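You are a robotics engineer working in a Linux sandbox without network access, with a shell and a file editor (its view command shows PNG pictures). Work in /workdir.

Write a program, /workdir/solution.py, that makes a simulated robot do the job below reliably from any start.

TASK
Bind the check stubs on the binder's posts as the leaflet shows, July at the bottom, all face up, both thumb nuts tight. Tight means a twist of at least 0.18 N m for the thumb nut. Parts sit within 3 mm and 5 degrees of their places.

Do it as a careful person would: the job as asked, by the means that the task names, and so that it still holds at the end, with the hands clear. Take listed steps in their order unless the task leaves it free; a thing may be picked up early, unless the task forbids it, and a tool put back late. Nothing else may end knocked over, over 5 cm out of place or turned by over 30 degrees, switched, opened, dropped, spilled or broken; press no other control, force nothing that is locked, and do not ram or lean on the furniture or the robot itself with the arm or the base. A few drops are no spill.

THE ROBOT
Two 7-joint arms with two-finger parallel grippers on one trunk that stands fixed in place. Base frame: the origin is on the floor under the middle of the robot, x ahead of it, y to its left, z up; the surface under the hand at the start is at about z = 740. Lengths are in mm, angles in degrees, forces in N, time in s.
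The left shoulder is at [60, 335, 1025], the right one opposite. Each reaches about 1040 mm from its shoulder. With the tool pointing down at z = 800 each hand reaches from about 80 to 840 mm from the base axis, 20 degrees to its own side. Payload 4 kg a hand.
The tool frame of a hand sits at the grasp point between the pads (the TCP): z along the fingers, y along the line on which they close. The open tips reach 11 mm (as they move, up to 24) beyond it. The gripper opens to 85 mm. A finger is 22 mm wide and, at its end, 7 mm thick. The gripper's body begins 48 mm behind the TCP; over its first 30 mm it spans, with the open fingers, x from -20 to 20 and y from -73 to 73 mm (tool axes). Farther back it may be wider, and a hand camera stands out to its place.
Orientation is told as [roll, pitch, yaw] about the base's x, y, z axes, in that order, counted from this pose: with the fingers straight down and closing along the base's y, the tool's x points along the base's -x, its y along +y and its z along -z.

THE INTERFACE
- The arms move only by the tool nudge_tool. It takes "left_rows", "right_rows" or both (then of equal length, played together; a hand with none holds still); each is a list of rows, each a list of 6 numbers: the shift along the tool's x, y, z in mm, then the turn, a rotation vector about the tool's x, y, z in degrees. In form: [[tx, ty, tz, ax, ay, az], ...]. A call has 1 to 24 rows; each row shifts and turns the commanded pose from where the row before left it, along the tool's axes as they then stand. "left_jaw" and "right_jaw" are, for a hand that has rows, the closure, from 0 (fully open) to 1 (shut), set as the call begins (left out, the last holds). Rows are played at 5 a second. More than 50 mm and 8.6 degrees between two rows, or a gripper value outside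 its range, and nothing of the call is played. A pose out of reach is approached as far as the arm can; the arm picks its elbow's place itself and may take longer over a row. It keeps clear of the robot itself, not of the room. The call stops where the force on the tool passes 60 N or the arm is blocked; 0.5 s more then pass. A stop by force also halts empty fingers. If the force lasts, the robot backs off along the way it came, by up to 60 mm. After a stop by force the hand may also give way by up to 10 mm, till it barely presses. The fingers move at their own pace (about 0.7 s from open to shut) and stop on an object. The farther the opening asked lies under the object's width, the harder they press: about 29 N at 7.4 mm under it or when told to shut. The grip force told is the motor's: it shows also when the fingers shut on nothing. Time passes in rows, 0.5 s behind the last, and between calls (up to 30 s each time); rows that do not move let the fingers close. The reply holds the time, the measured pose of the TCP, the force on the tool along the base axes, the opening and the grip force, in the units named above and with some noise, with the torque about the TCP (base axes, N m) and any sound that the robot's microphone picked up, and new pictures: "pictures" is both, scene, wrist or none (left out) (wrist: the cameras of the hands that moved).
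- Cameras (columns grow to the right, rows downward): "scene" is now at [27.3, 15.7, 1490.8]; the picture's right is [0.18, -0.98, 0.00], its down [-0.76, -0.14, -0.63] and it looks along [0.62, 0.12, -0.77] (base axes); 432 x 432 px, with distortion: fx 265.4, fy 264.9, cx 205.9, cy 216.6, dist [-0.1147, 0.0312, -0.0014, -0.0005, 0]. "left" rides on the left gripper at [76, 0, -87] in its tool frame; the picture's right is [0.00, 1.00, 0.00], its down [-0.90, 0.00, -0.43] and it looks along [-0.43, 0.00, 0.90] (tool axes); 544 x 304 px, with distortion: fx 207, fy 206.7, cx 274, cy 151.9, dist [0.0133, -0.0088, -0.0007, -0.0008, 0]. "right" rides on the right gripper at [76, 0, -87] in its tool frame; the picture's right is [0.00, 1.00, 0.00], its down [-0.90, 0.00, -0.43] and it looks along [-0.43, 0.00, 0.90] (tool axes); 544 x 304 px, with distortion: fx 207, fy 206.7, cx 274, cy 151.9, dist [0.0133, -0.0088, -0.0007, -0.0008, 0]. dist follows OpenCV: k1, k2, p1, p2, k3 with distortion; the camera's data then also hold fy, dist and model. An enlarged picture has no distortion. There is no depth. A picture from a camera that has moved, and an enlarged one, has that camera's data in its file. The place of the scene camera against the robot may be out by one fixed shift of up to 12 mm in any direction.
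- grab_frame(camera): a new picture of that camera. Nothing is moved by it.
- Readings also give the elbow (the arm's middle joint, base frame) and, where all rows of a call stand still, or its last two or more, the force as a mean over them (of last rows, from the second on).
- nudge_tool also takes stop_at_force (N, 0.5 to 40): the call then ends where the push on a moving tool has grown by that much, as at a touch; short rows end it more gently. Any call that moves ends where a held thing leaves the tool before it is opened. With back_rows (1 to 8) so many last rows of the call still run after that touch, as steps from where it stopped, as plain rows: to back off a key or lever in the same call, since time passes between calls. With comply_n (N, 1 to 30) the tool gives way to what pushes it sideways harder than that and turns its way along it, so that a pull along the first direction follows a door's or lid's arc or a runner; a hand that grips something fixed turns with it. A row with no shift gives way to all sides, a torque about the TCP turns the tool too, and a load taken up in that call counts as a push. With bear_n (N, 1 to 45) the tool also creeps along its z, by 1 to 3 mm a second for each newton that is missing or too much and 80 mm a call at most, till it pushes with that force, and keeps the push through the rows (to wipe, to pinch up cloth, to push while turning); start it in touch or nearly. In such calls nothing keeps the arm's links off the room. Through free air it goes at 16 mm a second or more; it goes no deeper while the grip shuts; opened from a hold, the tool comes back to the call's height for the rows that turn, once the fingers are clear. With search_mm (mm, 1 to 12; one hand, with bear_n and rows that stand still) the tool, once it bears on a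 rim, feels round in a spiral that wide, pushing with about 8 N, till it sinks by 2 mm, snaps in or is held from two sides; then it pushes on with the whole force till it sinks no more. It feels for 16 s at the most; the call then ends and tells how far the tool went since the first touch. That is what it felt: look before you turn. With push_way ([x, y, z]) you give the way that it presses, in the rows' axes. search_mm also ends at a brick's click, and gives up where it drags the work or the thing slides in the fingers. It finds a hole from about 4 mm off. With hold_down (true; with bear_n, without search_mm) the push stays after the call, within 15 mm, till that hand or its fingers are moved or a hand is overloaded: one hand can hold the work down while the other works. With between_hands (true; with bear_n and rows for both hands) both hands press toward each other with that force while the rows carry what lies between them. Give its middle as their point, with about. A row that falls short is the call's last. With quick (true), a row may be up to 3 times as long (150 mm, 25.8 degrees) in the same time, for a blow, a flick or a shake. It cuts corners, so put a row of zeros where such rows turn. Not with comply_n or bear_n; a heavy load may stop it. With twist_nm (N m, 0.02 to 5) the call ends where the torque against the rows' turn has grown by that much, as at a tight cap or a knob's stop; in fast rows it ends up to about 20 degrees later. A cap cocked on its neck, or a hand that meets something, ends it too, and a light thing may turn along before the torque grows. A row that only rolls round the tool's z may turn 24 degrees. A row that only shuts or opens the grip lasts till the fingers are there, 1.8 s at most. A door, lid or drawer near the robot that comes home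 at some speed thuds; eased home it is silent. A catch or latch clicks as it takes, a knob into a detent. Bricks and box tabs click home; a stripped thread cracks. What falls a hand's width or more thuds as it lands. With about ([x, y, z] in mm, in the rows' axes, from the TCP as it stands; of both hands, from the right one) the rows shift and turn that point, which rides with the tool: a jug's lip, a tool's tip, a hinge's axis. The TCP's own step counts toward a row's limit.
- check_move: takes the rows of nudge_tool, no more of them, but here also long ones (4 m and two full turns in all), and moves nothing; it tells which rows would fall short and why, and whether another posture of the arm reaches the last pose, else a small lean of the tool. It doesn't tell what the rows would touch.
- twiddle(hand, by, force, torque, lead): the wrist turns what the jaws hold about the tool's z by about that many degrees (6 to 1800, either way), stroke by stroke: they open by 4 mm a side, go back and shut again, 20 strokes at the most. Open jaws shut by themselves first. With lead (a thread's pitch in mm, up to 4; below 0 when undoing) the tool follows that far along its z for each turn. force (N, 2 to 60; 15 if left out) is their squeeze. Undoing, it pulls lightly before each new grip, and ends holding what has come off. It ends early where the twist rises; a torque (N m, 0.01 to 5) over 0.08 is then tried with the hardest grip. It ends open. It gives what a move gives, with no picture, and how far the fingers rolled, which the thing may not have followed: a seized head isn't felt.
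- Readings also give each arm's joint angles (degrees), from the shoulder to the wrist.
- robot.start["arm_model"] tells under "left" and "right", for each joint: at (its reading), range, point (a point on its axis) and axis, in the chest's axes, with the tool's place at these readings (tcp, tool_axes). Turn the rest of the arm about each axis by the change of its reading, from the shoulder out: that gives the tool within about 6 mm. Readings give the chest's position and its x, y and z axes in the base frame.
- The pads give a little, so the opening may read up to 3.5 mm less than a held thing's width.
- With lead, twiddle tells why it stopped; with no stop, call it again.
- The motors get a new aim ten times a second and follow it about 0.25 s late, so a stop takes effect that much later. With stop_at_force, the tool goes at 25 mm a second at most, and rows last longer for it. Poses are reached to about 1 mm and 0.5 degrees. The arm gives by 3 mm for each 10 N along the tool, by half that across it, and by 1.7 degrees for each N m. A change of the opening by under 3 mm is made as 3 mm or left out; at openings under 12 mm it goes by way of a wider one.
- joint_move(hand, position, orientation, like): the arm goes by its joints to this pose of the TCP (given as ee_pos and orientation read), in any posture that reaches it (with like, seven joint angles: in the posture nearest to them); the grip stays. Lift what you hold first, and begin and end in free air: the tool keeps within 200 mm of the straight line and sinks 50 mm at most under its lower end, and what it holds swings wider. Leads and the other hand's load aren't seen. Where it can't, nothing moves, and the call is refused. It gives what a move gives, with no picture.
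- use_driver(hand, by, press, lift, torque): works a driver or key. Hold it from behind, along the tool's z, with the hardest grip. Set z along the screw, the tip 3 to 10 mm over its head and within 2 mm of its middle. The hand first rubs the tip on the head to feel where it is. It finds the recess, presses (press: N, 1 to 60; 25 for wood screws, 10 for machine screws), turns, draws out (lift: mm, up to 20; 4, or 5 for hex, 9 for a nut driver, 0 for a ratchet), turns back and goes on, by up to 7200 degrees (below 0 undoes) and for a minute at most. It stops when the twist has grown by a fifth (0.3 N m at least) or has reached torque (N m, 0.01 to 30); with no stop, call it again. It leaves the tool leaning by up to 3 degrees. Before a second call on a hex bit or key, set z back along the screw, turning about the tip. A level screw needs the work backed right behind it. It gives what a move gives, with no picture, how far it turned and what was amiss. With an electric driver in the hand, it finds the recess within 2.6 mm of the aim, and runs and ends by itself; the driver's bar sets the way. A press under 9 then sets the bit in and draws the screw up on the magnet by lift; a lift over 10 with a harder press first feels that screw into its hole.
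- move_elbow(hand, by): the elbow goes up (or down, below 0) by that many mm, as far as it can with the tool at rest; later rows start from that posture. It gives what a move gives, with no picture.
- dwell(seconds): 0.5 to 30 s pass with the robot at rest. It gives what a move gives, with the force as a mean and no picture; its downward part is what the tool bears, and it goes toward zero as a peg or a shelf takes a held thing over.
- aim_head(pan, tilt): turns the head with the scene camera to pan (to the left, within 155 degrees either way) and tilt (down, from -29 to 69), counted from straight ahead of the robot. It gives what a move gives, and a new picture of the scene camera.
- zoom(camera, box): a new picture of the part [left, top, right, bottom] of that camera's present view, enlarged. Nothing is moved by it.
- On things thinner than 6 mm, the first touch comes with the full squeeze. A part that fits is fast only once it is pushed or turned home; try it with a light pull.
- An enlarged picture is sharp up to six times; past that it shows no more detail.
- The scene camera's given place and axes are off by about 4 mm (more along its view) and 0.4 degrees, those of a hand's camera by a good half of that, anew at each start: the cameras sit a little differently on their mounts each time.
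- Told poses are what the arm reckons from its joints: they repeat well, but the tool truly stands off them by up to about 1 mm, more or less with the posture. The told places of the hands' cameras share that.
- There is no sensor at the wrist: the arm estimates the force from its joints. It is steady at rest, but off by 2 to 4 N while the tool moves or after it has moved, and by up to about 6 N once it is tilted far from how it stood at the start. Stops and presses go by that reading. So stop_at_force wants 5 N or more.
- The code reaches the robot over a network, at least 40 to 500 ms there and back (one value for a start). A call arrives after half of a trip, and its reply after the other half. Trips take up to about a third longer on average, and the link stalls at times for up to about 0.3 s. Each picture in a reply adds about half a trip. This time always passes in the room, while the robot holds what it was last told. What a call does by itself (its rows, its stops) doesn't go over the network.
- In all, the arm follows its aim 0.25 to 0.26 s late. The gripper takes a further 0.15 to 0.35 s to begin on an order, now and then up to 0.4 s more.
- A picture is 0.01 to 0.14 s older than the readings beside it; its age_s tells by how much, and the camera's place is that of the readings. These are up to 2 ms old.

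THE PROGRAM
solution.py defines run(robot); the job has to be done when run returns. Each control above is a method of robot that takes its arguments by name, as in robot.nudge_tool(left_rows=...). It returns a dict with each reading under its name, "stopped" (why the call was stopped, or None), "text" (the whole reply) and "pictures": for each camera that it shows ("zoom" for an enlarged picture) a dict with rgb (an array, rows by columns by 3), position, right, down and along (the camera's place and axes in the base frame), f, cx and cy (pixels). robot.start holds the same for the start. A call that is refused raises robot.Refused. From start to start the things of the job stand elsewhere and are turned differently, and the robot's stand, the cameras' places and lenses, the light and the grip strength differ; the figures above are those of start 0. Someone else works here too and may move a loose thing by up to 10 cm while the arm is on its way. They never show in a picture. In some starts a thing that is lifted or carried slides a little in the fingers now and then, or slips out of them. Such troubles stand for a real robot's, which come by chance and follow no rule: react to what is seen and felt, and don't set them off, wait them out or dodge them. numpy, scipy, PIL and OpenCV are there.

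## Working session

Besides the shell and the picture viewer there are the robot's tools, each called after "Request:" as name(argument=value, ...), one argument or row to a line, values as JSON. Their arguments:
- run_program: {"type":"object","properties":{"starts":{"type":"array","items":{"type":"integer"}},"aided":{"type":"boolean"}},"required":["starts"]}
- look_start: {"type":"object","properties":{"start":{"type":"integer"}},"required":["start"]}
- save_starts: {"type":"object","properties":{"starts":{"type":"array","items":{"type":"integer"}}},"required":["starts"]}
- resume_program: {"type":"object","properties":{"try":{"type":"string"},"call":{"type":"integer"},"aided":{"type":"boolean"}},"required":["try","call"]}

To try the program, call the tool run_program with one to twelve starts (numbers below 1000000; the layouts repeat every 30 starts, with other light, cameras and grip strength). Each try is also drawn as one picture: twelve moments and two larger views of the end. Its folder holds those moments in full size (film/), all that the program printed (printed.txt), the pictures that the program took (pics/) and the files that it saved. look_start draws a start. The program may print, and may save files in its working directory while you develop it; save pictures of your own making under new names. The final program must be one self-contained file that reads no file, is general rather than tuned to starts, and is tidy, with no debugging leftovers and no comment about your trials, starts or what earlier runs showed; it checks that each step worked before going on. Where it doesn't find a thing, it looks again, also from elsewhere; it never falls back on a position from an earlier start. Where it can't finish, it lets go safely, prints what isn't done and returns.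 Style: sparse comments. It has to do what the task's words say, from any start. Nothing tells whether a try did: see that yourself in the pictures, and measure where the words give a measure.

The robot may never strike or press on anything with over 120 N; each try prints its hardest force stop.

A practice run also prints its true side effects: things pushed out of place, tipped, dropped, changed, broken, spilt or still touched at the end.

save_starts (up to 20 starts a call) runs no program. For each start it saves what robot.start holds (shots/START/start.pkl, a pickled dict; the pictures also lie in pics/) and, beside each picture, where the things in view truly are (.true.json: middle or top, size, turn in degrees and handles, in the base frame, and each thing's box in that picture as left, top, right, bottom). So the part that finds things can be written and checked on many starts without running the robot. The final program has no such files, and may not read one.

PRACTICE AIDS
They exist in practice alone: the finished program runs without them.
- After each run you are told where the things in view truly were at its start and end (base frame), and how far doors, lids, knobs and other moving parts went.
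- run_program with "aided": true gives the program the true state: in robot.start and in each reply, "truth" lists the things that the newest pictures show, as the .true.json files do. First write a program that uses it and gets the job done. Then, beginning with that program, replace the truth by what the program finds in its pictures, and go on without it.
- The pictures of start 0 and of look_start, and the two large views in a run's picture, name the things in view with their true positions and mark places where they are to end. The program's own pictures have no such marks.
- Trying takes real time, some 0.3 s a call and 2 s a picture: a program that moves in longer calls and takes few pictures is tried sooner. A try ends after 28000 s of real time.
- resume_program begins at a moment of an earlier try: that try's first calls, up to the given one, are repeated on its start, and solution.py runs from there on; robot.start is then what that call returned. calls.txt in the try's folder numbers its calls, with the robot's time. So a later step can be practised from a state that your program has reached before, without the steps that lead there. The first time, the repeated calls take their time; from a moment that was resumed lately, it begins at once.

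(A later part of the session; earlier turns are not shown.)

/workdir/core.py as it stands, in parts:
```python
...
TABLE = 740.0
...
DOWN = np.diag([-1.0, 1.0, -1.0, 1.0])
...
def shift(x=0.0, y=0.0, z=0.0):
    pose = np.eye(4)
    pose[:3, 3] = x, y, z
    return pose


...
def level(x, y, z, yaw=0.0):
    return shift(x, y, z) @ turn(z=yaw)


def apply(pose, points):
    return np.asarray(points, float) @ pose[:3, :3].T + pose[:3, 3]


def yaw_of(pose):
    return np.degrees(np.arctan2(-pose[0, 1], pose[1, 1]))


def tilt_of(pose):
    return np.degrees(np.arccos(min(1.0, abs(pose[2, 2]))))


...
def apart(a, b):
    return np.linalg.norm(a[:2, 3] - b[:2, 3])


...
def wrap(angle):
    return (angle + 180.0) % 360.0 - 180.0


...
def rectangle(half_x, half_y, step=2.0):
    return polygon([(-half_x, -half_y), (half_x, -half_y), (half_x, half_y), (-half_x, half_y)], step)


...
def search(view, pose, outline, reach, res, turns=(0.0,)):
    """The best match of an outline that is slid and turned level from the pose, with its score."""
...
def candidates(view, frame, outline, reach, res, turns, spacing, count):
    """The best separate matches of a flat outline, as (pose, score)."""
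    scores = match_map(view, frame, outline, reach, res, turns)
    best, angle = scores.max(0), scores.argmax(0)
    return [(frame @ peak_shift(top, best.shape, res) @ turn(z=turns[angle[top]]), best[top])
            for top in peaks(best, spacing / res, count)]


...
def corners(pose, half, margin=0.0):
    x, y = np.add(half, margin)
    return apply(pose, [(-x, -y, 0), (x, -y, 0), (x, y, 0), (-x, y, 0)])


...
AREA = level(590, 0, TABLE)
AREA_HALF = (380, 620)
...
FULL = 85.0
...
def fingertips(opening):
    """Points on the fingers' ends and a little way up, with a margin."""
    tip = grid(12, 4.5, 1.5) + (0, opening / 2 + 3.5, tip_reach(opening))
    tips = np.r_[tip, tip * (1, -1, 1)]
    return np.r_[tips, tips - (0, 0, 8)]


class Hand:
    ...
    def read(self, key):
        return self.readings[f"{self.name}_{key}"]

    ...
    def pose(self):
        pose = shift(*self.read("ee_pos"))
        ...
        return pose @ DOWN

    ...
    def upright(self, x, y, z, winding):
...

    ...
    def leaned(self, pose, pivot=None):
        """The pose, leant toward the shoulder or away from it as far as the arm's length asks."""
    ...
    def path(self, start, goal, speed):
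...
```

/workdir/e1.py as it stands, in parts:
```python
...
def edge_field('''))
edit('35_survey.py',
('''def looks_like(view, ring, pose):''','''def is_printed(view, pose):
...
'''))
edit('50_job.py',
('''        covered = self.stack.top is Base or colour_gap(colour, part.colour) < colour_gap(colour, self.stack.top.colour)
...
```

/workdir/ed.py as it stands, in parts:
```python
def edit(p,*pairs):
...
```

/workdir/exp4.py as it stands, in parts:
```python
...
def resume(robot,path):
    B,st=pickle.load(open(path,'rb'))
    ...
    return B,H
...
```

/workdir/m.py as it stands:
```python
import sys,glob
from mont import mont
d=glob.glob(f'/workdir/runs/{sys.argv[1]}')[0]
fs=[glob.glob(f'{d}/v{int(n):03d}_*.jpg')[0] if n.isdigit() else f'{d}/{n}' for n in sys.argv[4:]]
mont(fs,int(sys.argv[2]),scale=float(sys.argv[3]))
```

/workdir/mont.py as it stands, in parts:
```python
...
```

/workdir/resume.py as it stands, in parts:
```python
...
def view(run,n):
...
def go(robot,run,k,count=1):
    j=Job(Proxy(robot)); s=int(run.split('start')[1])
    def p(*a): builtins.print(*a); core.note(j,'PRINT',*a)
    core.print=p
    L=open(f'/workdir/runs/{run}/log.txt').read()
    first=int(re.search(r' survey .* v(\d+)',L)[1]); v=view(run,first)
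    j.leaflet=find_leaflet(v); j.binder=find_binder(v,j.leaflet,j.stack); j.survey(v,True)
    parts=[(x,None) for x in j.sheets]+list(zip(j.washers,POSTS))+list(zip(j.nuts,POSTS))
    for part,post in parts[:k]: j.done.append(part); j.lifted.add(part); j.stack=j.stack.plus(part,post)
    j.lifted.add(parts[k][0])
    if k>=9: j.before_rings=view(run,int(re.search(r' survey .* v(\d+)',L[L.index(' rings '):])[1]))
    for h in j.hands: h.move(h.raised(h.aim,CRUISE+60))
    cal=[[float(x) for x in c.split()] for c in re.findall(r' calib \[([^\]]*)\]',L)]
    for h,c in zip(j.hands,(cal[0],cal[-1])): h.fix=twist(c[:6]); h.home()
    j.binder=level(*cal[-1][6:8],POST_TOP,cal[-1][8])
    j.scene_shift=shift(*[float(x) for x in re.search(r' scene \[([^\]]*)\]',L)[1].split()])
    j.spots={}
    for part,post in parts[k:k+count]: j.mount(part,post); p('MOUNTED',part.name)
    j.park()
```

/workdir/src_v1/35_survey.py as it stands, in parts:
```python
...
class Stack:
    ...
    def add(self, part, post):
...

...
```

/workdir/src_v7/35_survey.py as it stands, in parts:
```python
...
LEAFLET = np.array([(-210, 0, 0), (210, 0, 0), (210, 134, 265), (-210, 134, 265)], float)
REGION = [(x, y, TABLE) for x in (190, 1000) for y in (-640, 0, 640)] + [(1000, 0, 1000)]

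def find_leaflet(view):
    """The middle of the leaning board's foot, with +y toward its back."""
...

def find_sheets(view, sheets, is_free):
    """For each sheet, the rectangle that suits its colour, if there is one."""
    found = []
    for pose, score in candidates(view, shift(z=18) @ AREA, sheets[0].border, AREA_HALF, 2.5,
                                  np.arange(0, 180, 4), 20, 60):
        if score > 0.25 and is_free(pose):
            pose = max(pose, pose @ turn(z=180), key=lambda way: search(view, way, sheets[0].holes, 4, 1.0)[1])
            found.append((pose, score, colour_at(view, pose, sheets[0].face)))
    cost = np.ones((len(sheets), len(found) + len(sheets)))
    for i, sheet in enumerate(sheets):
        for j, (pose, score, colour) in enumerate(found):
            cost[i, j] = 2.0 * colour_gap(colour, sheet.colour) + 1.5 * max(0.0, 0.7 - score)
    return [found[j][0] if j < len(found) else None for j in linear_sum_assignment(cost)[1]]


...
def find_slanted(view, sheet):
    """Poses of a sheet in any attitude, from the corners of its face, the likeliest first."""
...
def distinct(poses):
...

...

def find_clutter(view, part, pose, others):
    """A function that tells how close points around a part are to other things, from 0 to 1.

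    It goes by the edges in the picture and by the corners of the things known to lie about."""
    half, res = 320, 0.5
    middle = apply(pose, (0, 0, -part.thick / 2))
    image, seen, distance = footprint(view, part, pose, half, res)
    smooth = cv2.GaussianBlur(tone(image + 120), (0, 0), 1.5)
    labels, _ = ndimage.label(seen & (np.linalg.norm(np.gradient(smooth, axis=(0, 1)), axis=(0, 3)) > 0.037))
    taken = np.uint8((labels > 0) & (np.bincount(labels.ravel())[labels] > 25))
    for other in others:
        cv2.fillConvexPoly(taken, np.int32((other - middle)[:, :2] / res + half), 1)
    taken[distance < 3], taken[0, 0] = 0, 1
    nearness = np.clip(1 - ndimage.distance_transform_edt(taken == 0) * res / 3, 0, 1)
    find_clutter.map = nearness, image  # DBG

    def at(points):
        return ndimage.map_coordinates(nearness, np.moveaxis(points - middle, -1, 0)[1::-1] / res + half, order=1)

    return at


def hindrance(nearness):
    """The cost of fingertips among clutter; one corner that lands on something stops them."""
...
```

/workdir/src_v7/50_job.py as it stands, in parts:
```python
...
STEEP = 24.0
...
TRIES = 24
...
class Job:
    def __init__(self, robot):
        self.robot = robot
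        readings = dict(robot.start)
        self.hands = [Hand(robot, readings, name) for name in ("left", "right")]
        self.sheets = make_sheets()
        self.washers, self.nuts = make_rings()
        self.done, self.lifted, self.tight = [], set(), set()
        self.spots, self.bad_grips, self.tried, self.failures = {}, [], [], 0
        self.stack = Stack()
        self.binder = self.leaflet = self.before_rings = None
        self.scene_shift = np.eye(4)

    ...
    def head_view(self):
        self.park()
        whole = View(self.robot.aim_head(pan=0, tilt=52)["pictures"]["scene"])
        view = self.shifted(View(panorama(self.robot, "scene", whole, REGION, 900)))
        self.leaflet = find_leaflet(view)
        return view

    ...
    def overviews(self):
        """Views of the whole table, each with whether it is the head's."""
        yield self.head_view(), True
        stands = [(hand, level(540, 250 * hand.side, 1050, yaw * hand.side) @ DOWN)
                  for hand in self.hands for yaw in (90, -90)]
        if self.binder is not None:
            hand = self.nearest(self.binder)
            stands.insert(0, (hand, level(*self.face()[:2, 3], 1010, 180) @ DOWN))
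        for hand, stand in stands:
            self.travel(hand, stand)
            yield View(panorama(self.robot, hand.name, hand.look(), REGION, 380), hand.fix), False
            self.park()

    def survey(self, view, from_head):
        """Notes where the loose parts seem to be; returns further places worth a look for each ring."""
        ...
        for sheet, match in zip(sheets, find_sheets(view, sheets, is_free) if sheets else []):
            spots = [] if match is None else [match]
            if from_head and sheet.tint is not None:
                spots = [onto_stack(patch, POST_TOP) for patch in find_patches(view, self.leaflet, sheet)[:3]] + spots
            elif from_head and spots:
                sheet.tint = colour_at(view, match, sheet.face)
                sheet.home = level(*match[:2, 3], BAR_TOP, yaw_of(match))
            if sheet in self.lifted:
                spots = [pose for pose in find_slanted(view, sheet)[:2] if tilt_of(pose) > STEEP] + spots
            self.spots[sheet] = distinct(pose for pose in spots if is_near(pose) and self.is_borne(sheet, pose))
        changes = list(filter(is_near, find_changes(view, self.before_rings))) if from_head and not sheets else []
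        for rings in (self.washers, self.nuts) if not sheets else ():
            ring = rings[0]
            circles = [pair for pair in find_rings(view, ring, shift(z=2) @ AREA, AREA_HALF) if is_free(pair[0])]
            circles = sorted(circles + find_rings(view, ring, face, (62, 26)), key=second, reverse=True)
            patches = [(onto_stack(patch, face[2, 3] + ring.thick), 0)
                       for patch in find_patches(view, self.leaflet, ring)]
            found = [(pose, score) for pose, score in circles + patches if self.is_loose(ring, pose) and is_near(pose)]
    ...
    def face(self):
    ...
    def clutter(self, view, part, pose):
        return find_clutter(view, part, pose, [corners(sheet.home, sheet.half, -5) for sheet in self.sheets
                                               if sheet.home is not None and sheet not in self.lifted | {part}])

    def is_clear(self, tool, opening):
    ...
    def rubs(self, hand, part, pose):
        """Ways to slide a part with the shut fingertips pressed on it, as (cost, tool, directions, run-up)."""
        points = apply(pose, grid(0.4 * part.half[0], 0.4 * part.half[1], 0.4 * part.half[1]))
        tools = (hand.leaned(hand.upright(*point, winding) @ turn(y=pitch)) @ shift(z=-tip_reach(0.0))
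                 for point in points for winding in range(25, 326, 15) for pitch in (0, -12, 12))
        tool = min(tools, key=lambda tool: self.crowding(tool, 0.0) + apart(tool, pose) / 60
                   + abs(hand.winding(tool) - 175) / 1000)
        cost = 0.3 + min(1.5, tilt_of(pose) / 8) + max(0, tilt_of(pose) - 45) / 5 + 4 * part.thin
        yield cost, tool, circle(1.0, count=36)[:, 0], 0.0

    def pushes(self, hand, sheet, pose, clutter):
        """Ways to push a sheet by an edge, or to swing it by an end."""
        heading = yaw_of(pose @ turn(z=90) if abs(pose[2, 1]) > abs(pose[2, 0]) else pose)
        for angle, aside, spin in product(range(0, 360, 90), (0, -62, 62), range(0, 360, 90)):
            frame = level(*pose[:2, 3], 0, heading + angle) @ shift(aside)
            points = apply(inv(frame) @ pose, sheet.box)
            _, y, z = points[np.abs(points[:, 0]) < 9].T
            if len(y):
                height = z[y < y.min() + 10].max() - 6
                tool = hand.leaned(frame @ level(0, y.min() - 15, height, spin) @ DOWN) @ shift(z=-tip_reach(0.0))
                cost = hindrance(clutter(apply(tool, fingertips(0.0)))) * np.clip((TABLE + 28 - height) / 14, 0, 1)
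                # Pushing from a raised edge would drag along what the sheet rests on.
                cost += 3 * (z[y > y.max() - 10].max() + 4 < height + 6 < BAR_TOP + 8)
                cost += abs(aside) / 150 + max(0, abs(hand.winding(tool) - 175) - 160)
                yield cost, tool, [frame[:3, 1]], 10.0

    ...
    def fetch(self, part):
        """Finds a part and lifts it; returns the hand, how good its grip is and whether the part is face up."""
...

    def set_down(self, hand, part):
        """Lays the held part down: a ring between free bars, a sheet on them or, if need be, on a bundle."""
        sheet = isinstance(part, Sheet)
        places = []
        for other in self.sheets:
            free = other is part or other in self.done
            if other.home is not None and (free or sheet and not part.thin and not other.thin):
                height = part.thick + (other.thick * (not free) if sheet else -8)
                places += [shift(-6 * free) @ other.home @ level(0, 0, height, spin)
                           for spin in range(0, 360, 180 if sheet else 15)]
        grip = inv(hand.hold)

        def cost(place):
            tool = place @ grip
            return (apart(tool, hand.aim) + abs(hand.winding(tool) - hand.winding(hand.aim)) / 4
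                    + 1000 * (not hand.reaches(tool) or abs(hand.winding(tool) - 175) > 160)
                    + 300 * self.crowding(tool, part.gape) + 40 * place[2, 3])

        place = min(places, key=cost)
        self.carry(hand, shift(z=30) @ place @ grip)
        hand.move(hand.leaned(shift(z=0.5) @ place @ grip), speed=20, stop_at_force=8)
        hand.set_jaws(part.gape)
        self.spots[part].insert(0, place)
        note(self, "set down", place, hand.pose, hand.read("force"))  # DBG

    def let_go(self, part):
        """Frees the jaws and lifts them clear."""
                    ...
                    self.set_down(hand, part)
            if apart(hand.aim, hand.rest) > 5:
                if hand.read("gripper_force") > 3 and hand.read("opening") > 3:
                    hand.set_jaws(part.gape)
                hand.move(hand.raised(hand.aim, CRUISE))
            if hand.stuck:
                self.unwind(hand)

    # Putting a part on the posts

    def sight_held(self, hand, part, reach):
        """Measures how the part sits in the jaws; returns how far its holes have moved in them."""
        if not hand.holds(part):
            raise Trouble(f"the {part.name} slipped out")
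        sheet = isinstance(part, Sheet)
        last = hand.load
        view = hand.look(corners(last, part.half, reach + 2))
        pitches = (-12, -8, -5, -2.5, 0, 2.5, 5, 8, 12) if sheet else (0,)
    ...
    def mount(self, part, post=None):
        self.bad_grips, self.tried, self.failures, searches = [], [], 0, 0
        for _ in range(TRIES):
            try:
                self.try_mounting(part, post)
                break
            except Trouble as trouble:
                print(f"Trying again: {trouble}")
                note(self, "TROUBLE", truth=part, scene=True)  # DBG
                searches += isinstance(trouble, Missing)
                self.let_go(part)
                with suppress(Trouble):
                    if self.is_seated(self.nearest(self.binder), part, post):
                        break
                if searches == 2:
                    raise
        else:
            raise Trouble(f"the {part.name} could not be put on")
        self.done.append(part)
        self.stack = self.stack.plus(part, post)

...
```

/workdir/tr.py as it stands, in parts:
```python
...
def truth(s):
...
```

View /workdir/pics/a.png

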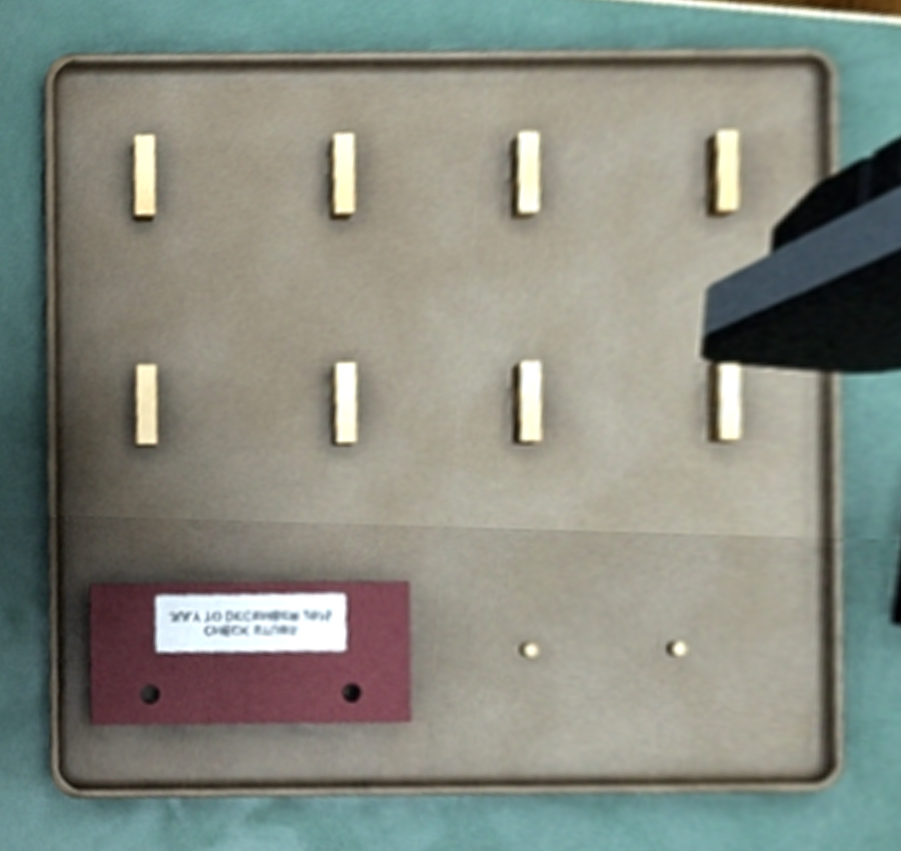

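```bash
cd /workdir && cat > t41.py <<'E'
import core,resume,glob,re,time
from core import *
from tr import truth
core.note=lambda *a,**k:None
TRAY=(159,149)
def find_trays(view):
    outline = np.concatenate([rectangle(*np.subtract(TRAY, inset), 4) for inset in (0, 4)])
    found = candidates(view, shift(z=12) @ AREA, outline, AREA_HALF, 2.5, np.arange(0, 180, 1.5), 200, 4)
    return found
seen=set()
for d in sorted(glob.glob('runs/04[15]_*')+glob.glob('runs/05[17]_*')):
    run=d.split('/')[1]; s=int(run.split('start')[1])
    try: L=open(d+'/log.txt').read()
    except: continue
    m=re.search(r' rings ',L)
    if not m: continue
    n=int(re.search(r' survey .* v(\d+)',L)[1]); v=resume.view(run,n)
    t0=time.time(); f=find_trays(v); dt=time.time()-t0
    T=[t for t in truth(s%30) if 'tray' in t['name']]
    out=[]
    for p,sc in f[:3]:
        t=min(T,key=lambda t:np.linalg.norm(p[:2,3]-t['centre'][:2]))
        out.append(f"{sc:.2f} {np.round(p[:2,3]-t['centre'][:2])} {wrap(2*(yaw_of(p)-t['yaw']))/2:.0f}")
    print(run,' | '.join(out),'%.1fs'%dt)
E
python3 t41.py
```

```text
041_start108 0.80 [-5.  5.] 0 | 0.78 [-2.  2.] 0 | 0.44 [-68. 305.] -90 1.8s
041_start109 0.80 [ 0. -6.] -0 | 0.77 [-6. 10.] 0 | 0.46 [ 335. -256.] 12 1.8s
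041_start110 0.79 [-10.   2.] -0 | 0.78 [-6.  2.] 0 | 0.46 [362. 132.] 88 1.8s
041_start111 0.80 [-8. -6.] -1 | 0.76 [-2.  5.] -0 | 0.42 [ 382. -166.] 89 1.8s
041_start112 0.78 [-8.  4.] 0 | 0.72 [0. 4.] 0 | 0.46 [ 392. -166.] 4 1.7s
041_start113 0.81 [-2.  4.] 0 | 0.80 [-5.  8.] 0 | 0.54 [ 356. -156.] 10 1.8s
041_start114 0.80 [-5.  8.] 0 | 0.80 [-2.  0.] 0 | 0.45 [390. 182.] -90 1.7s
041_start115 0.80 [-8. -5.] 0 | 0.77 [ 0. 12.] -0 | 0.53 [346. 236.] 82 2.0s
041_start116 0.83 [-5. -2.] 0 | 0.79 [-4.  3.] 0 | 0.47 [379. 168.] 88 1.8s
041_start117 0.79 [  8. 531.] -3 | 0.77 [-9.  8.] 0 | 0.50 [354. 258.] -14 1.8s
041_start118 0.80 [-5. -2.] 0 | 0.77 [-11.   8.] 0 | 0.47 [ 345. -272.] 0 1.8s
041_start119 0.79 [-4.  4.] 0 | 0.79 [-2.  2.] 0 | 0.57 [-62. 304.] 89 1.7s
051_start301 0.83 [-8.  0.] 0 | 0.80 [-10.   4.] 0 | 0.45 [388. 208.] 0 1.7s
051_start302 0.81 [-11.  -4.] 0 | 0.79 [-4.  0.] 1 | 0.51 [331. 220.] -5 1.7s
051_start305 0.83 [-10.  -2.] 0 | 0.77 [-1.  5.] -0 | 0.47 [ 330. -235.] 3 1.7s
051_start308 0.79 [-8.  5.] 0 | 0.79 [-2.  3.] 0 | 0.49 [ 346. -164.] -85 1.8s
051_start311 0.82 [-8. -6.] -1 | 0.76 [-2.  3.] -1 | 0.44 [396. 190.] -82 1.7s
051_start313 0.80 [-2.  5.] 0 | 0.79 [-3.  4.] -0 | 0.51 [ 348. -175.] 2 1.7s
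051_start317 0.84 [0. 0.] 0 | 0.77 [-1.  4.] -1 | 0.47 [369. 144.] -85 1.7s
051_start318 0.84 [ 0. -5.] 0 | 0.77 [-10.   6.] 0 | 0.44 [-58. 305.] -90 1.6s
057_start327 0.80 [  6. 526.] -3 | 0.76 [-4.  8.] 0 | 0.50 [348. 258.] -14 1.8s
057_start329 0.80 [-9. -2.] 0 | 0.78 [-8.  8.] 0 | 0.59 [-66. 308.] 89 1.7s
057_start333 0.80 [-6. -4.] 0 | 0.77 [-8.  4.] 0 | 0.49 [370. 142.] -86 1.8s
057_start336 0.81 [-11.   4.] -1 | 0.80 [-2. -2.] 0 | 0.45 [-52. 308.] -90 1.7s
057_start344 0.84 [-8. -2.] 0 | 0.78 [-2.  3.] 0 | 0.49 [ 355. -195.] -81 1.8s
```

```bash
cd /workdir && cat ed.py && cat > e4.py <<'E'
from ed import edit
edit('35_survey.py',
('''REGION = [(x, y, TABLE)''','''TRAY = (157.0, 147.0)
TRAY_RIM = np.concatenate([rectangle(*np.add(TRAY, side), 4) for side in (-2, 2)])
REGION = [(x, y, TABLE)'''),
('''def find_sheets(view, sheets, is_free):''','''def find_trays(view):
    found = candidates(view, shift(z=12) @ AREA, TRAY_RIM, AREA_HALF, 2.5, np.arange(0, 180, 1.5), 200, 2)
    return [pose for pose, score in found if score > 0.62]


def find_sheets(view, sheets, is_free):'''),
('def find_clutter(view, part, pose, others):','def find_clutter(view, part, pose, others, rims):'),
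('''    taken[distance < 3], taken[0, 0] = 0, 1''','''    cv2.polylines(taken, [np.int32((rim - middle)[:, :2] / res + half) for rim in rims], True, 1, int(7 / res))
    taken[distance < 3], taken[0, 0] = 0, 1'''),
)
edit('50_job.py',
('''        self.spots, self.bad_grips, self.tried, self.failures = {}, [], [], 0
''','''        self.spots, self.trays, self.bad_grips, self.tried, self.failures = {}, [], [], [], 0
'''),
('''        self.leaflet = find_leaflet(view)
''','''        self.leaflet, self.trays = find_leaflet(view), find_trays(view)
'''),
('''            stands.insert(0, (hand, level(*self.face()[:2, 3], 1010, 180) @ DOWN))
''','''            middle = self.face()[:2, 3]
            stands.insert(0, (hand, level(*middle, 1010, 180) @ DOWN))
            around = (hand.leaned(hand.upright(*middle, 940, winding) @ shift(120)) for winding in (45, 135, 225, 315))
            stands += [(hand, stand) for stand in around if self.is_clear(stand, FULL)]
'''),
('''                spots = [pose for pose in find_slanted(view, sheet)[:2] if tilt_of(pose) > STEEP] + spots
''','''                spots = [pose for pose in distinct(find_slanted(view, sheet))[:2]
                         if tilt_of(pose) > STEEP or pose[2, 3] > TABLE + 45] + spots
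'''),
('''        return find_clutter(view, part, pose, [corners(sheet.home, sheet.half, -5) for sheet in self.sheets
                                               if sheet.home is not None and sheet not in self.lifted | {part}])
''','''        others = [corners(sheet.home, sheet.half, -5) for sheet in self.sheets
                  if sheet.home is not None and sheet not in self.lifted | {part}]
        trays = [search(view, tray, TRAY_RIM, 20, 1.5, (-1, 0, 1))[0] for tray in self.trays if part in self.lifted]
        return find_clutter(view, part, pose, others, [corners(tray, TRAY) for tray in trays])
'''),
('+ 4 * part.thin','+ 1.2 * part.thin'),
('''                cost = hindrance(clutter(apply(tool, fingertips(0.0)))) * np.clip((TABLE + 28 - height) / 14, 0, 1)
''','''                run_up = np.concatenate([apply(tool, fingertips(0.0)) + way * frame[:3, 1] for way in (0, 7)])
                cost = hindrance(clutter(run_up)) * np.clip((TABLE + 28 - height) / 14, 0, 1)
'''),
('''    def set_down(self, hand, part):
''','''    def set_down(self, hand, part, at_home=False):
'''),
('''        for other in self.sheets:
            free = other is part''','''        for other in [part] if at_home else self.sheets:
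            free = other is part'''),
('''    # Putting a part on the posts
''','''    def put_back_strays(self, part):
        """Takes sheets that were knocked off their bars back to them, since one may lie on the part."""
        self.survey(self.head_view(), True)
        for sheet in self.sheets:
            if sheet is part or sheet in self.done or sheet.home is None or not self.spots[sheet]:
                continue
            if all(apart(spot, sheet.home) > 45 for spot in self.spots[sheet]):
                self.failures = 0
                with suppress(Trouble):
                    self.set_down(self.fetch(sheet)[0], sheet, at_home=True)
                    self.lifted.discard(sheet)
                self.let_go(sheet)

    # Putting a part on the posts
'''),
('''        for _ in range(TRIES):
            try:
                self.try_mounting''','''        for attempt in range(TRIES):
            try:
                self.try_mounting'''),
('''                if searches == 2:
                    raise
''','''                if searches == 3:
                    raise
                if part in self.sheets and (isinstance(trouble, Missing) or attempt % 4 == 2):
                    self.put_back_strays(part)
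'''),
)
E
python3 e4.py && python3 build.py && python3 lint.py; grep -n "It goes by the edges" src/*.py; for r in 320:281 339:88 322:888 324:893 325:2365; do s=${r%:*}; t=${r#*:}; echo $s; awk -v t=$t '{for(i=1;i<=NF;i++) if($i ~ /^[0-9.]+$/ && i>1){ if($i>t-4 && $i<t+6) print; break}}' runs/057_start$s/calls.txt | cut -c1-110 | head -8; done
```

```text
def edit(p,*pairs):
    p='/workdir/src/'+p
    s=open(p).read()
    for a,b in pairs:
        if isinstance(a,tuple):
            i=s.index(a[0]); j=s.index(a[1],i) if a[1] else len(s); s=s[:i]+b+s[j:]
        else:
            assert a in s,(p,a); s=s.replace(a,b)
    open(p,'w').write(s)
UNUSED edges {'pose', 'view'}
UNUSED ways_to_lie {'view'}
1913 lines
src/35_survey.py:307:    It goes by the edges in the picture and by the corners of the things known to lie about."""
320
195 277.1 s nudge_tool
196 278.3 s nudge_tool
197 280.0 s nudge_tool
198 280.1 s grab_frame
199 280.1 s grab_frame
200 281.3 s nudge_tool
201 285.1 s nudge_tool
339
57 85.0 s nudge_tool
58 86.8 s nudge_tool
59 86.9 s grab_frame
60 87.0 s grab_frame
61 88.2 s nudge_tool
62 93.2 s nudge_tool
322
570 885.3 s nudge_tool
571 887.1 s nudge_tool
572 887.2 s grab_frame
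573 887.3 s grab_frame
574 888.6 s nudge_tool
575 890.8 s nudge_tool
576 890.9 s zoom
577 892.5 s nudge_tool
324
555 889.2 s nudge_tool
556 890.8 s nudge_tool
557 892.4 s nudge_tool
558 892.5 s grab_frame
559 892.6 s grab_frame
560 893.8 s nudge_tool
561 898.0 s nudge_tool
325
1147 2363.3 s nudge_tool
1148 2363.7 s grab_frame
1149 2364.2 s grab_frame
1150 2366.3 s nudge_tool
```

```bash
cd /workdir && python3 - <<'E'
from ed import edit
edit('50_job.py',
('''                        break
                if searches == 3:
                    raise
                if part in self.sheets and (isinstance(trouble, Missing) or attempt % 4 == 2):
                    self.put_back_strays(part)
''','''                        break
                    if part in self.sheets and searches < 3 and (isinstance(trouble, Missing) or attempt % 4 == 2):
                        self.put_back_strays(part)
                if searches == 3:
                    raise
'''))
edit('35_survey.py',('by the corners of the things known to lie about.','by the corners of the sheets and trays known to lie about.'))
E
python3 build.py && python3 lint.py && cat > stub_resume.py <<'E'
import sys; sys.path.insert(0,'/workdir')
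import resume
CASES={280:('057_start320',2),87:('057_start339',0),887:('057_start322',7),892:('057_start324',6),2364:('057_start325',8)}
def run(robot):
    t=robot.nudge_tool(left_rows=[[0]*6])['t']
    resume.go(robot,*CASES[min(CASES,key=lambda k:abs(k+1.5-t))])
E
cp stub_resume.py solution.py
```

```text
UNUSED edges {'view', 'pose'}
UNUSED ways_to_lie {'view'}
1913 lines
```

Request:
resume_program(
  try="057_start339",
  call=58,
  aided=true,
)

```text
start 339: the program ran to its end; ended at 772 s after 422 calls; force stops 0; side effects: none; picture: runs/059_start339/film.png
truly, at the start (base frame, mm): binder back middle [479.0, 57.0, 790.0], turned 141.0 degrees; july stub bundle middle [459.0, -325.0, 757.0], turned -94.0 degrees; august stub bundle middle [369.0, 407.0, 757.0], turned -93.0 degrees; september stub bundle middle [384.0, -162.0, 757.0], turned -98.0 degrees; third quarter divider middle [454.0, 243.0, 753.0], turned -90.0 degrees; october stub bundle middle [461.0, 403.0, 757.0], turned -92.0 degrees; november stub bundle middle [368.0, -315.0, 757.0], turned -97.0 degrees; december stub bundle middle [363.0, 253.0, 757.0], turned -96.0 degrees; fourth quarter divider middle [475.0, -177.0, 753.0], turned -94.0 degrees; binder cover middle [553.0, 399.0, 754.0], turned -93.0 degrees; post washer middle [763.0, 290.0, 743.0], turned -108.0 degrees; post washer middle [644.0, 231.0, 743.0], turned 102.0 degrees; thumb nut middle [592.0, -162.0, 751.0], turned 20.0 degrees; thumb nut middle [561.0, -245.0, 751.0], turned -73.0 degrees; right stub tray middle [467.0, -251.0, 746.0], turned -96.0 degrees; left stub tray middle [458.0, 323.0, 746.0], turned -93.0 degrees
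truly, at the end (base frame, mm): binder back middle [480.0, 57.0, 790.0], turned 141.0 degrees; july stub bundle middle [480.0, 57.0, 753.0], turned 141.0 degrees; august stub bundle middle [369.0, 407.0, 757.0], turned -93.0 degrees; september stub bundle middle [384.0, -162.0, 757.0], turned -98.0 degrees; third quarter divider middle [448.0, 243.0, 753.0], turned -87.0 degrees; october stub bundle middle [461.0, 403.0, 757.0], turned -92.0 degrees; november stub bundle middle [368.0, -315.0, 757.0], turned -97.0 degrees; december stub bundle middle [363.0, 253.0, 757.0], turned -96.0 degrees; fourth quarter divider middle [475.0, -177.0, 753.0], turned -94.0 degrees; binder cover middle [553.0, 399.0, 754.0], turned -93.0 degrees; post washer middle [763.0, 290.0, 743.0], turned -108.0 degrees; post washer middle [644.0, 231.0, 743.0], turned 102.0 degrees; thumb nut middle [592.0, -162.0, 751.0], turned 20.0 degrees; thumb nut middle [561.0, -245.0, 751.0], turned -73.0 degrees; left stub tray middle [458.0, 323.0, 746.0], turned -93.0 degrees; right stub tray middle [467.0, -251.0, 746.0], turned -96.0 degrees
Trying again: there was no room to take the July stubs
Trying again: the way to the July stubs is blocked
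Trying again: the way to the July stubs is blocked
Trying again: no grip on the July stubs
Trying again: the July stubs is not to be seen
Trying again: the July stubs is not to be seen
MOUNTED July stubs
```

Request:
resume_program(
  try="057_start320",
  call=197,
  aided=true,
)

```text
start 320: the program ran to its end; ended at 698 s after 196 calls; force stops 0; side effects: none; picture: runs/060_start320/film.png
truly, at the start (base frame, mm): binder back middle [524.0, 24.0, 790.0], turned -7.0 degrees; july stub bundle middle [524.0, -314.0, 757.0], turned -85.0 degrees; august stub bundle middle [445.0, 421.0, 757.0], turned -97.0 degrees; september stub bundle middle [425.0, -164.0, 757.0], turned -89.0 degrees; third quarter divider middle [517.0, 251.0, 753.0], turned -94.0 degrees; october stub bundle middle [537.0, 410.0, 757.0], turned -96.0 degrees; november stub bundle middle [432.0, -318.0, 757.0], turned -88.0 degrees; december stub bundle middle [426.0, 268.0, 757.0], turned -100.0 degrees; fourth quarter divider middle [518.0, -166.0, 753.0], turned -85.0 degrees; binder cover middle [628.0, 398.0, 754.0], turned -97.0 degrees; post washer middle [631.0, 310.0, 747.0], turned -111.0 degrees; post washer middle [650.0, 249.0, 747.0], turned 160.0 degrees; thumb nut middle [611.0, -124.0, 751.0], turned 142.0 degrees; thumb nut middle [612.0, -228.0, 751.0], turned 108.0 degrees; left stub tray middle [527.0, 330.0, 746.0], turned -97.0 degrees; right stub tray middle [521.0, -240.0, 746.0], turned -87.0 degrees
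truly, at the end (base frame, mm): binder back middle [524.0, 24.0, 790.0], turned -7.0 degrees; july stub bundle middle [523.0, 24.0, 753.0], turned -7.0 degrees; august stub bundle middle [524.0, 23.0, 764.0], turned -7.0 degrees; september stub bundle middle [524.0, 23.0, 775.0], turned -7.0 degrees; third quarter divider middle [517.0, 251.0, 753.0], turned -94.0 degrees; october stub bundle middle [537.0, 410.0, 757.0], turned -96.0 degrees; november stub bundle middle [432.0, -318.0, 757.0], turned -88.0 degrees; december stub bundle middle [426.0, 268.0, 757.0], turned -100.0 degrees; fourth quarter divider middle [510.0, -163.0, 753.0], turned 93.0 degrees; binder cover middle [628.0, 398.0, 754.0], turned -97.0 degrees; post washer middle [631.0, 310.0, 747.0], turned -111.0 degrees; post washer middle [650.0, 249.0, 747.0], turned 160.0 degrees; thumb nut middle [611.0, -124.0, 751.0], turned 142.0 degrees; thumb nut middle [612.0, -228.0, 751.0], turned 108.0 degrees; left stub tray middle [527.0, 330.0, 746.0], turned -97.0 degrees; right stub tray middle [521.0, -240.0, 746.0], turned -87.0 degrees
Trying again: the September stubs is not to be seen
MOUNTED September stubs
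```

```bash
cd /workdir; python3 sh.py 059_start339 0 900; echo; python3 sh.py 060_start320 0 900; grep -n "far third\|colour" runs/059_start339/log.txt | cut -c1-150 | sed -n 1,60p
```

```text
S02 S03 n06[480 115 760 141 1] RUB07[19 -16] short2.4 T[489 110 755 140 1]
143 S13 f14- S15 f16- n18[489 110 760 140 2] down5.7 T[489 110 757 140 12]
202 n23[488 109 759 141 2] down6.0 T[488 109 757 142 12]
217 S27 n29[510 133 760 -51 14] down11.6 n32[487 108 760 142 2] down5.1 shut46.8 T[489 109 756 143 12]
276 S37 S40 S41 S43 S44 S45 S46 S47 S48 f49- S50 "July stubs is not to be seen" T[488 108 755 144 1]
440 S54 n56[506 129 761 -51 17] down6.0 shut54.0 S59 f61- S62 f63- S64 f65- S66 f67- f68- S69 S70 S71 S72 S73 S74 f75- "July stubs is not to be seen" T[493 110 755 139 2]
676 S79 n81[511 129 762 -41 2] down3.7 shut54.0 set n84[496 111 760 136 1] down-0.9 shut54.0 low "MOUNTED July stubs"

S02 S03 f04- f05- S06 f07- S08 S09 f10- f11- f12- S13 f14- S15 f16- f17- S18 f19- S20 f21- S22 f23- f24- S25 f26- "September stubs is not to be seen" T[495 -68 753 3 16]
585 S31 n33[527 -56 770 -92 4] down-1.8 shut54.1 set n35[494 -63 758 4 14] down-0.7 shut54.1 set n37[419 -168 763 -89 0] down-0.7 shut54.1 low "MOUNTED September stubs"
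5: 122.2 colour [111.9 63.6 69.3] 0.36 0.07 
9: 122.2 colour [111.9 63.7 69.4] 0.36 0.07 
11: 126.4 colour [108.3 71.0 87.7] 0.30 0.21 
13: 126.4 colour [108.3 71.0 87.7] 0.30 0.21 
25: 151.8 colour [58.4 66.2 77.3] 0.76 0.07 
28: 151.8 colour [105.8 63.4 78.5] 0.27 0.15 
40: 194.2 colour [64.0 71.9 83.8] 0.74 0.05 
43: 194.2 colour [114.9 68.7 86.4] 0.24 0.14 
53: 209.3 colour [57.7 64.9 75.1] 0.76 0.07 
56: 209.3 colour [102.3 62.9 77.8] 0.29 0.18 
67: 239.7 colour [35.4 40.5 47.9] 0.13 0.13 
68: 239.7 far third quarter divider [509.6 132.5 760.1 -51.4 14.3] v028
69: 239.7 colour [35.4 40.5 47.9] 0.13 0.13 
74: 260.7 colour [113.2 65.0 70.3] 0.37 0.08 
78: 260.7 colour [116.2 66.4 72.3] 0.36 0.07 
80: 264.9 colour [129.3 75.6 96.8] 0.20 0.12 
82: 264.9 colour [129.3 75.6 96.8] 0.20 0.12 
93: 285.6 colour [55.0 62.2 72.2] 0.76 0.08 
96: 285.6 colour [59.6 56.8 69.1] 0.65 0.17 
99: 304.4 colour [114.3 65.5 71.4] 0.36 0.07 
103: 304.4 colour [117.1 67.0 73.0] 0.36 0.07 
105: 308.5 colour [80.8 80.0 96.9] 0.63 0.09 
108: 308.5 colour [80.8 80.0 96.9] 0.63 0.09 
112: 331.0 colour [109.6 63.0 69.1] 0.36 0.08 
115: 331.0 colour [109.6 63.0 69.1] 0.36 0.08 
134: 463.3 colour [62.0 69.9 81.2] 0.06 0.06 
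135: 463.3 far third quarter divider [506.3 129.2 760.5 -50.7 16.3] v055
136: 463.3 colour [62.0 69.9 81.2] 0.06 0.06 
143: 490.4 colour [104.7 59.9 65.0] 0.38 0.09 
147: 490.4 colour [104.7 59.8 65.0] 0.37 0.09 
149: 494.3 colour [67.4 75.7 87.6] 0.74 0.05 
152: 494.3 colour [74.3 76.0 90.9] 0.66 0.08 
155: 512.1 colour [111.5 63.1 68.8] 0.37 0.08 
159: 512.1 colour [111.5 63.1 68.8] 0.37 0.08 
161: 516.0 colour [70.7 79.0 91.3] 0.73 0.04 
173: 549.1 colour [65.0 35.0 38.0] 0.45 0.17 
204: 702.0 colour [78.6 87.6 101.1] 0.02 0.02 
205: 702.0 far third quarter divider [510.9 129.3 761.9 -41.6 1.79] v080
206: 702.0 colour [78.6 87.6 101.1] 0.02 0.02 
213: 736.7 colour [103.7 58.8 63.9] 0.38 0.09 
217: 736.7 colour [107.1 60.9 65.9] 0.38 0.09 
219: 740.6 colour [204.4 132.7 172.6] 0.05 0.05 
221: 740.6 colour [204.4 132.7 172.6] 0.05 0.05 
```

Request:
resume_program(
  try="057_start322",
  call=571,
  aided=true,
)

```text
start 322: the program ran to its end; ended at 1144 s after 155 calls; force stops 0; side effects: stub oct was dropped, not set down; stub jul was dropped, not set down; stub aug was dropped, not set down; stub nov was dropped, not set down; picture: runs/061_start322/film.png
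truly, at the start (base frame, mm): binder back middle [485.0, -91.0, 790.0], turned -86.0 degrees; july stub bundle middle [457.0, -431.0, 757.0], turned -93.0 degrees; august stub bundle middle [363.0, 261.0, 757.0], turned -95.0 degrees; september stub bundle middle [377.0, -270.0, 757.0], turned -97.0 degrees; third quarter divider middle [440.0, 94.0, 753.0], turned -92.0 degrees; october stub bundle middle [455.0, 253.0, 757.0], turned -94.0 degrees; november stub bundle middle [365.0, -423.0, 757.0], turned -96.0 degrees; december stub bundle middle [349.0, 108.0, 757.0], turned -98.0 degrees; fourth quarter divider middle [469.0, -283.0, 753.0], turned -93.0 degrees; binder cover middle [547.0, 244.0, 754.0], turned -95.0 degrees; post washer middle [637.0, 139.0, 743.0], turned -92.0 degrees; post washer middle [683.0, 191.0, 743.0], turned 45.0 degrees; thumb nut middle [595.0, -364.0, 751.0], turned -155.0 degrees; thumb nut middle [523.0, -486.0, 751.0], turned 116.0 degrees; right stub tray middle [463.0, -357.0, 746.0], turned -95.0 degrees; left stub tray middle [448.0, 173.0, 746.0], turned -95.0 degrees
truly, at the end (base frame, mm): binder back middle [485.0, -91.0, 790.0], turned -86.0 degrees; july stub bundle middle [485.0, -90.0, 753.0], turned -86.0 degrees; august stub bundle middle [484.0, -91.0, 764.0], turned -86.0 degrees; september stub bundle middle [485.0, -90.0, 775.0], turned -86.0 degrees; october stub bundle middle [485.0, -91.0, 788.0], turned -86.0 degrees; november stub bundle middle [485.0, -90.0, 799.0], turned -86.0 degrees; december stub bundle middle [485.0, -91.0, 810.0], turned -86.0 degrees; fourth quarter divider middle [485.0, -97.0, 817.0], turned -86.0 degrees; binder cover middle [547.0, 244.0, 754.0], turned -95.0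 degrees; thumb nut middle [595.0, -365.0, 751.0], turned -155.0 degrees; thumb nut middle [523.0, -488.0, 751.0], turned 116.0 degrees; right stub tray middle [462.0, -359.0, 746.0], turned -94.0 degrees; left stub tray middle [448.0, 173.0, 746.0], turned -95.0 degrees
Trying again: there was no room to take the fourth quarter divider
Trying again: there was no room to take the fourth quarter divider
Trying again: no grip on the fourth quarter divider
Trying again: the way to the fourth quarter divider is blocked
Trying again: there was no room to take the fourth quarter divider
MOUNTED fourth quarter divider
```

Request:
resume_program(
  try="057_start324",
  call=557,
  aided=true,
)

```text
start 324: the program ran to its end; ended at 983 s after 56 calls; force stops 0; side effects: stub aug was dropped, not set down; stub oct was dropped, not set down; stub jul was dropped, not set down; picture: runs/062_start324/film.png
truly, at the start (base frame, mm): binder back middle [420.0, -33.0, 790.0], turned -94.0 degrees; july stub bundle middle [420.0, -394.0, 757.0], turned -88.0 degrees; august stub bundle middle [328.0, 300.0, 757.0], turned -90.0 degrees; september stub bundle middle [328.0, -240.0, 757.0], turned -92.0 degrees; third quarter divider middle [420.0, 140.0, 753.0], turned -87.0 degrees; october stub bundle middle [420.0, 300.0, 757.0], turned -89.0 degrees; november stub bundle middle [328.0, -394.0, 757.0], turned -91.0 degrees; december stub bundle middle [328.0, 146.0, 757.0], turned -93.0 degrees; fourth quarter divider middle [420.0, -246.0, 753.0], turned -88.0 degrees; binder cover middle [512.0, 300.0, 754.0], turned -90.0 degrees; post washer middle [555.0, 198.0, 747.0], turned 94.0 degrees; post washer middle [623.0, 208.0, 743.0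], turned 103.0 degrees; thumb nut middle [596.0, -269.0, 747.0], turned 71.0 degrees; thumb nut middle [496.0, -375.0, 751.0], turned 148.0 degrees; right stub tray middle [420.0, -320.0, 746.0], turned -90.0 degrees; left stub tray middle [420.0, 220.0, 746.0], turned -90.0 degrees
truly, at the end (base frame, mm): binder back middle [421.0, -34.0, 790.0], turned -94.0 degrees; july stub bundle middle [421.0, -34.0, 753.0], turned -94.0 degrees; august stub bundle middle [421.0, -34.0, 764.0], turned -94.0 degrees; september stub bundle middle [420.0, -34.0, 775.0], turned -94.0 degrees; october stub bundle middle [420.0, -34.0, 788.0], turned -94.0 degrees; november stub bundle middle [420.0, -34.0, 799.0], turned -94.0 degrees; december stub bundle middle [421.0, -34.0, 810.0], turned -94.0 degrees; fourth quarter divider middle [424.0, -245.0, 753.0], turned -85.0 degrees; binder cover middle [512.0, 300.0, 754.0], turned -90.0 degrees; thumb nut middle [596.0, -269.0, 747.0], turned 71.0 degrees; thumb nut middle [496.0, -375.0, 751.0], turned 148.0 degrees; right stub tray middle [420.0, -320.0, 746.0], turned -90.0 degrees; left stub tray middle [420.0, 220.0, 746.0], turned -90.0 degrees
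MOUNTED December stubs
```

Request:
resume_program(
  try="057_start325",
  call=1147,
  aided=true,
)

```text
start 325: the program ran to its end; ended at 3050 s after 335 calls; force stops 0; side effects: none; picture: runs/063_start325/film.png
truly, at the start (base frame, mm): binder back middle [581.0, -27.0, 790.0], turned -135.0 degrees; july stub bundle middle [570.0, -358.0, 757.0], turned -86.0 degrees; august stub bundle middle [479.0, 318.0, 757.0], turned -92.0 degrees; september stub bundle middle [472.0, -208.0, 757.0], turned -90.0 degrees; third quarter divider middle [566.0, 155.0, 753.0], turned -89.0 degrees; october stub bundle middle [571.0, 315.0, 757.0], turned -91.0 degrees; november stub bundle middle [478.0, -361.0, 757.0], turned -89.0 degrees; december stub bundle middle [474.0, 164.0, 757.0], turned -95.0 degrees; fourth quarter divider middle [565.0, -210.0, 753.0], turned -86.0 degrees; binder cover middle [663.0, 312.0, 754.0], turned -92.0 degrees; post washer middle [654.0, 235.0, 747.0], turned 69.0 degrees; post washer middle [729.0, 175.0, 743.0], turned -96.0 degrees; thumb nut middle [690.0, -181.0, 751.0], turned -55.0 degrees; thumb nut middle [649.0, -340.0, 751.0], turned 158.0 degrees; right stub tray middle [567.0, -284.0, 746.0], turned -88.0 degrees; left stub tray middle [568.0, 235.0, 746.0], turned -92.0 degrees
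truly, at the end (base frame, mm): binder back middle [585.0, -29.0, 790.0], turned -139.0 degrees; july stub bundle middle [586.0, -28.0, 753.0], turned -140.0 degrees; august stub bundle middle [586.0, -28.0, 764.0], turned -140.0 degrees; september stub bundle middle [586.0, -28.0, 775.0], turned -139.0 degrees; third quarter divider middle [580.0, -33.0, 782.0], turned -138.0 degrees; october stub bundle middle [585.0, -29.0, 788.0], turned -138.0 degrees; november stub bundle middle [586.0, -29.0, 799.0], turned -138.0 degrees; december stub bundle middle [586.0, -29.0, 810.0], turned -138.0 degrees; fourth quarter divider middle [581.0, -33.0, 817.0], turned -139.0 degrees; binder cover middle [586.0, -29.0, 820.0], turned -139.0 degrees; post washer middle [671.0, 268.0, 747.0], turned 75.0 degrees; post washer middle [754.0, 186.0, 743.0], turned -125.0 degrees; thumb nut middle [690.0, -181.0, 751.0], turned -55.0 degrees; thumb nut middle [649.0, -340.0, 751.0], turned 158.0 degrees; right stub tray middle [567.0, -284.0, 746.0], turned -88.0 degrees; left stub tray middle [586.0, 260.0, 746.0], turned -85.0 degrees
Trying again: the way to the cover is blocked
Trying again: the way to the cover is blocked
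Trying again: there was no room to take the cover
Trying again: the way to the cover is blocked
Trying again: the way to the cover is blocked
Trying again: there was no room to take the cover
Trying again: the way to the cover is blocked
Trying again: the way to the cover is blocked
Trying again: there was no room to take the cover
Trying again: the way to the cover is blocked
Trying again: the way to the cover is blocked
Trying again: there was no room to take the cover
MOUNTED cover
```

```bash
cd /workdir; grep -E "drag|slid |down |TROUBLE" runs/063_start325/log.txt | cut -c1-150; python3 m.py 063_start325 2 1.2 $(grep -E " drag " runs/063_start325/log.txt | grep -o " v[0-9]*" | tr -d ' v')
```

```text
2415.8 down 7.77 [1.50 1.80 1.50] stopped in row 8 (left hand): the force on the tool changed by as much as was asked; the c 
2415.8 TROUBLE   TRUE [656.0 75.0 742.0 -173.0 180]
2450.8 down 12.9 [0.80 0.80 -1.30] stopped in row 5 (left hand): the force on the tool changed by as much as was asked; the c 
2450.8 TROUBLE   TRUE [656.0 75.0 742.0 -173.0 180]
2480.7 drag [656.5 74.3 743.7 6.83 0.00] [14.9 1.78 0.00] 3.59 [578.6 65.0 762.1 -83.2 0.00] 10.0 True v017
2496.6 slid 2.46 [603.0 68.1 764.6 -83.0 0.14] [0.10 -1.10 0.10] - 
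2496.6 TROUBLE   TRUE [672.0 76.0 742.0 -173.0 180]
2558.4 down 9.64 [0.70 0.80 0.00] stopped in row 8 (left hand): the force on the tool changed by as much as was asked; the c 
2558.4 TROUBLE   TRUE [672.0 76.0 742.0 -173.0 180]
2591.0 down 15.4 [-0.60 1.00 0.80] stopped in row 5 (left hand): the force on the tool changed by as much as was asked; the c 
2591.0 TROUBLE   TRUE [672.0 76.0 742.0 -173.0 180]
2620.7 drag [672.1 75.9 743.7 6.87 0.00] [14.9 1.79 0.00] 4.43 [594.2 66.6 762.1 -83.1 0.00] 10.0 True v034
2636.7 slid 2.26 [619.6 69.8 764.3 -83.3 0.10] [0.30 -0.50 -0.70] - 
2636.7 TROUBLE   TRUE [689.0 78.0 742.0 -174.0 180]
2673.0 down 8.17 [-1.00 1.50 1.20] stopped in row 8 (left hand): the force on the tool changed by as much as was asked; the c 
2673.0 TROUBLE   TRUE [689.0 78.0 742.0 -174.0 180]
2718.0 down 14.8 [1.50 0.20 -0.60] stopped in row 4 (left hand): the force on the tool changed by as much as was asked; the c 
2718.0 TROUBLE   TRUE [689.0 78.0 742.0 -174.0 180]
2747.8 drag [689.0 77.2 743.8 6.46 0.00] [14.9 1.69 0.00] 2.44 [611.0 68.4 762.3 -83.5 0.00] 10.0 True v051
2763.7 slid 2.34 [635.8 70.6 764.7 -83.6 0.14] [0.40 0.50 -0.30] - 
2763.7 TROUBLE   TRUE [705.0 79.0 742.0 -174.0 180]
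2799.7 down 8.25 [1.10 0.00 2.10] stopped in row 8 (left hand): the force on the tool changed by as much as was asked; the c 
2799.7 TROUBLE   TRUE [705.0 79.0 742.0 -174.0 180]
2831.3 down 14.5 [-0.20 0.40 -0.10] stopped in row 5 (left hand): the force on the tool changed by as much as was asked; the c 
2831.3 TROUBLE   TRUE [705.0 79.0 742.0 -174.0 180]
2874.9 drag [705.0 79.4 743.9 6.35 0.00] [-4.34 -24.6 0.00] 2.14 [702.0 79.0 768.3 153.3 0.00] 0.00 True v068
2889.6 slid 0.11 [699.5 54.5 768.2 153.1 0.30] [0.70 2.00 6.20] - 
2889.6 TROUBLE   TRUE [703.0 57.0 742.0 -174.0 180]
2923.1 down 5.27 [1.40 -0.10 1.40] stopped in row 10 (left hand): the force on the tool changed by as much as was asked; the  
2938.4 set down [559.0 160.0 756.0 92.0 0.00] [558.7 155.3 775.7 -87.8 14.7] [0.90 1.40 0.30] 
2955.3 down -0.80 [1.70 -0.80 -0.40] - 
3000.3 set down [471.5 -207.5 756.0 92.0 0.00] [470.9 -178.4 768.7 -87.7 0.10] [1.20 -0.80 -0.30] 
3017.5 down -0.91 [1.80 -0.30 -1.00] - 
```

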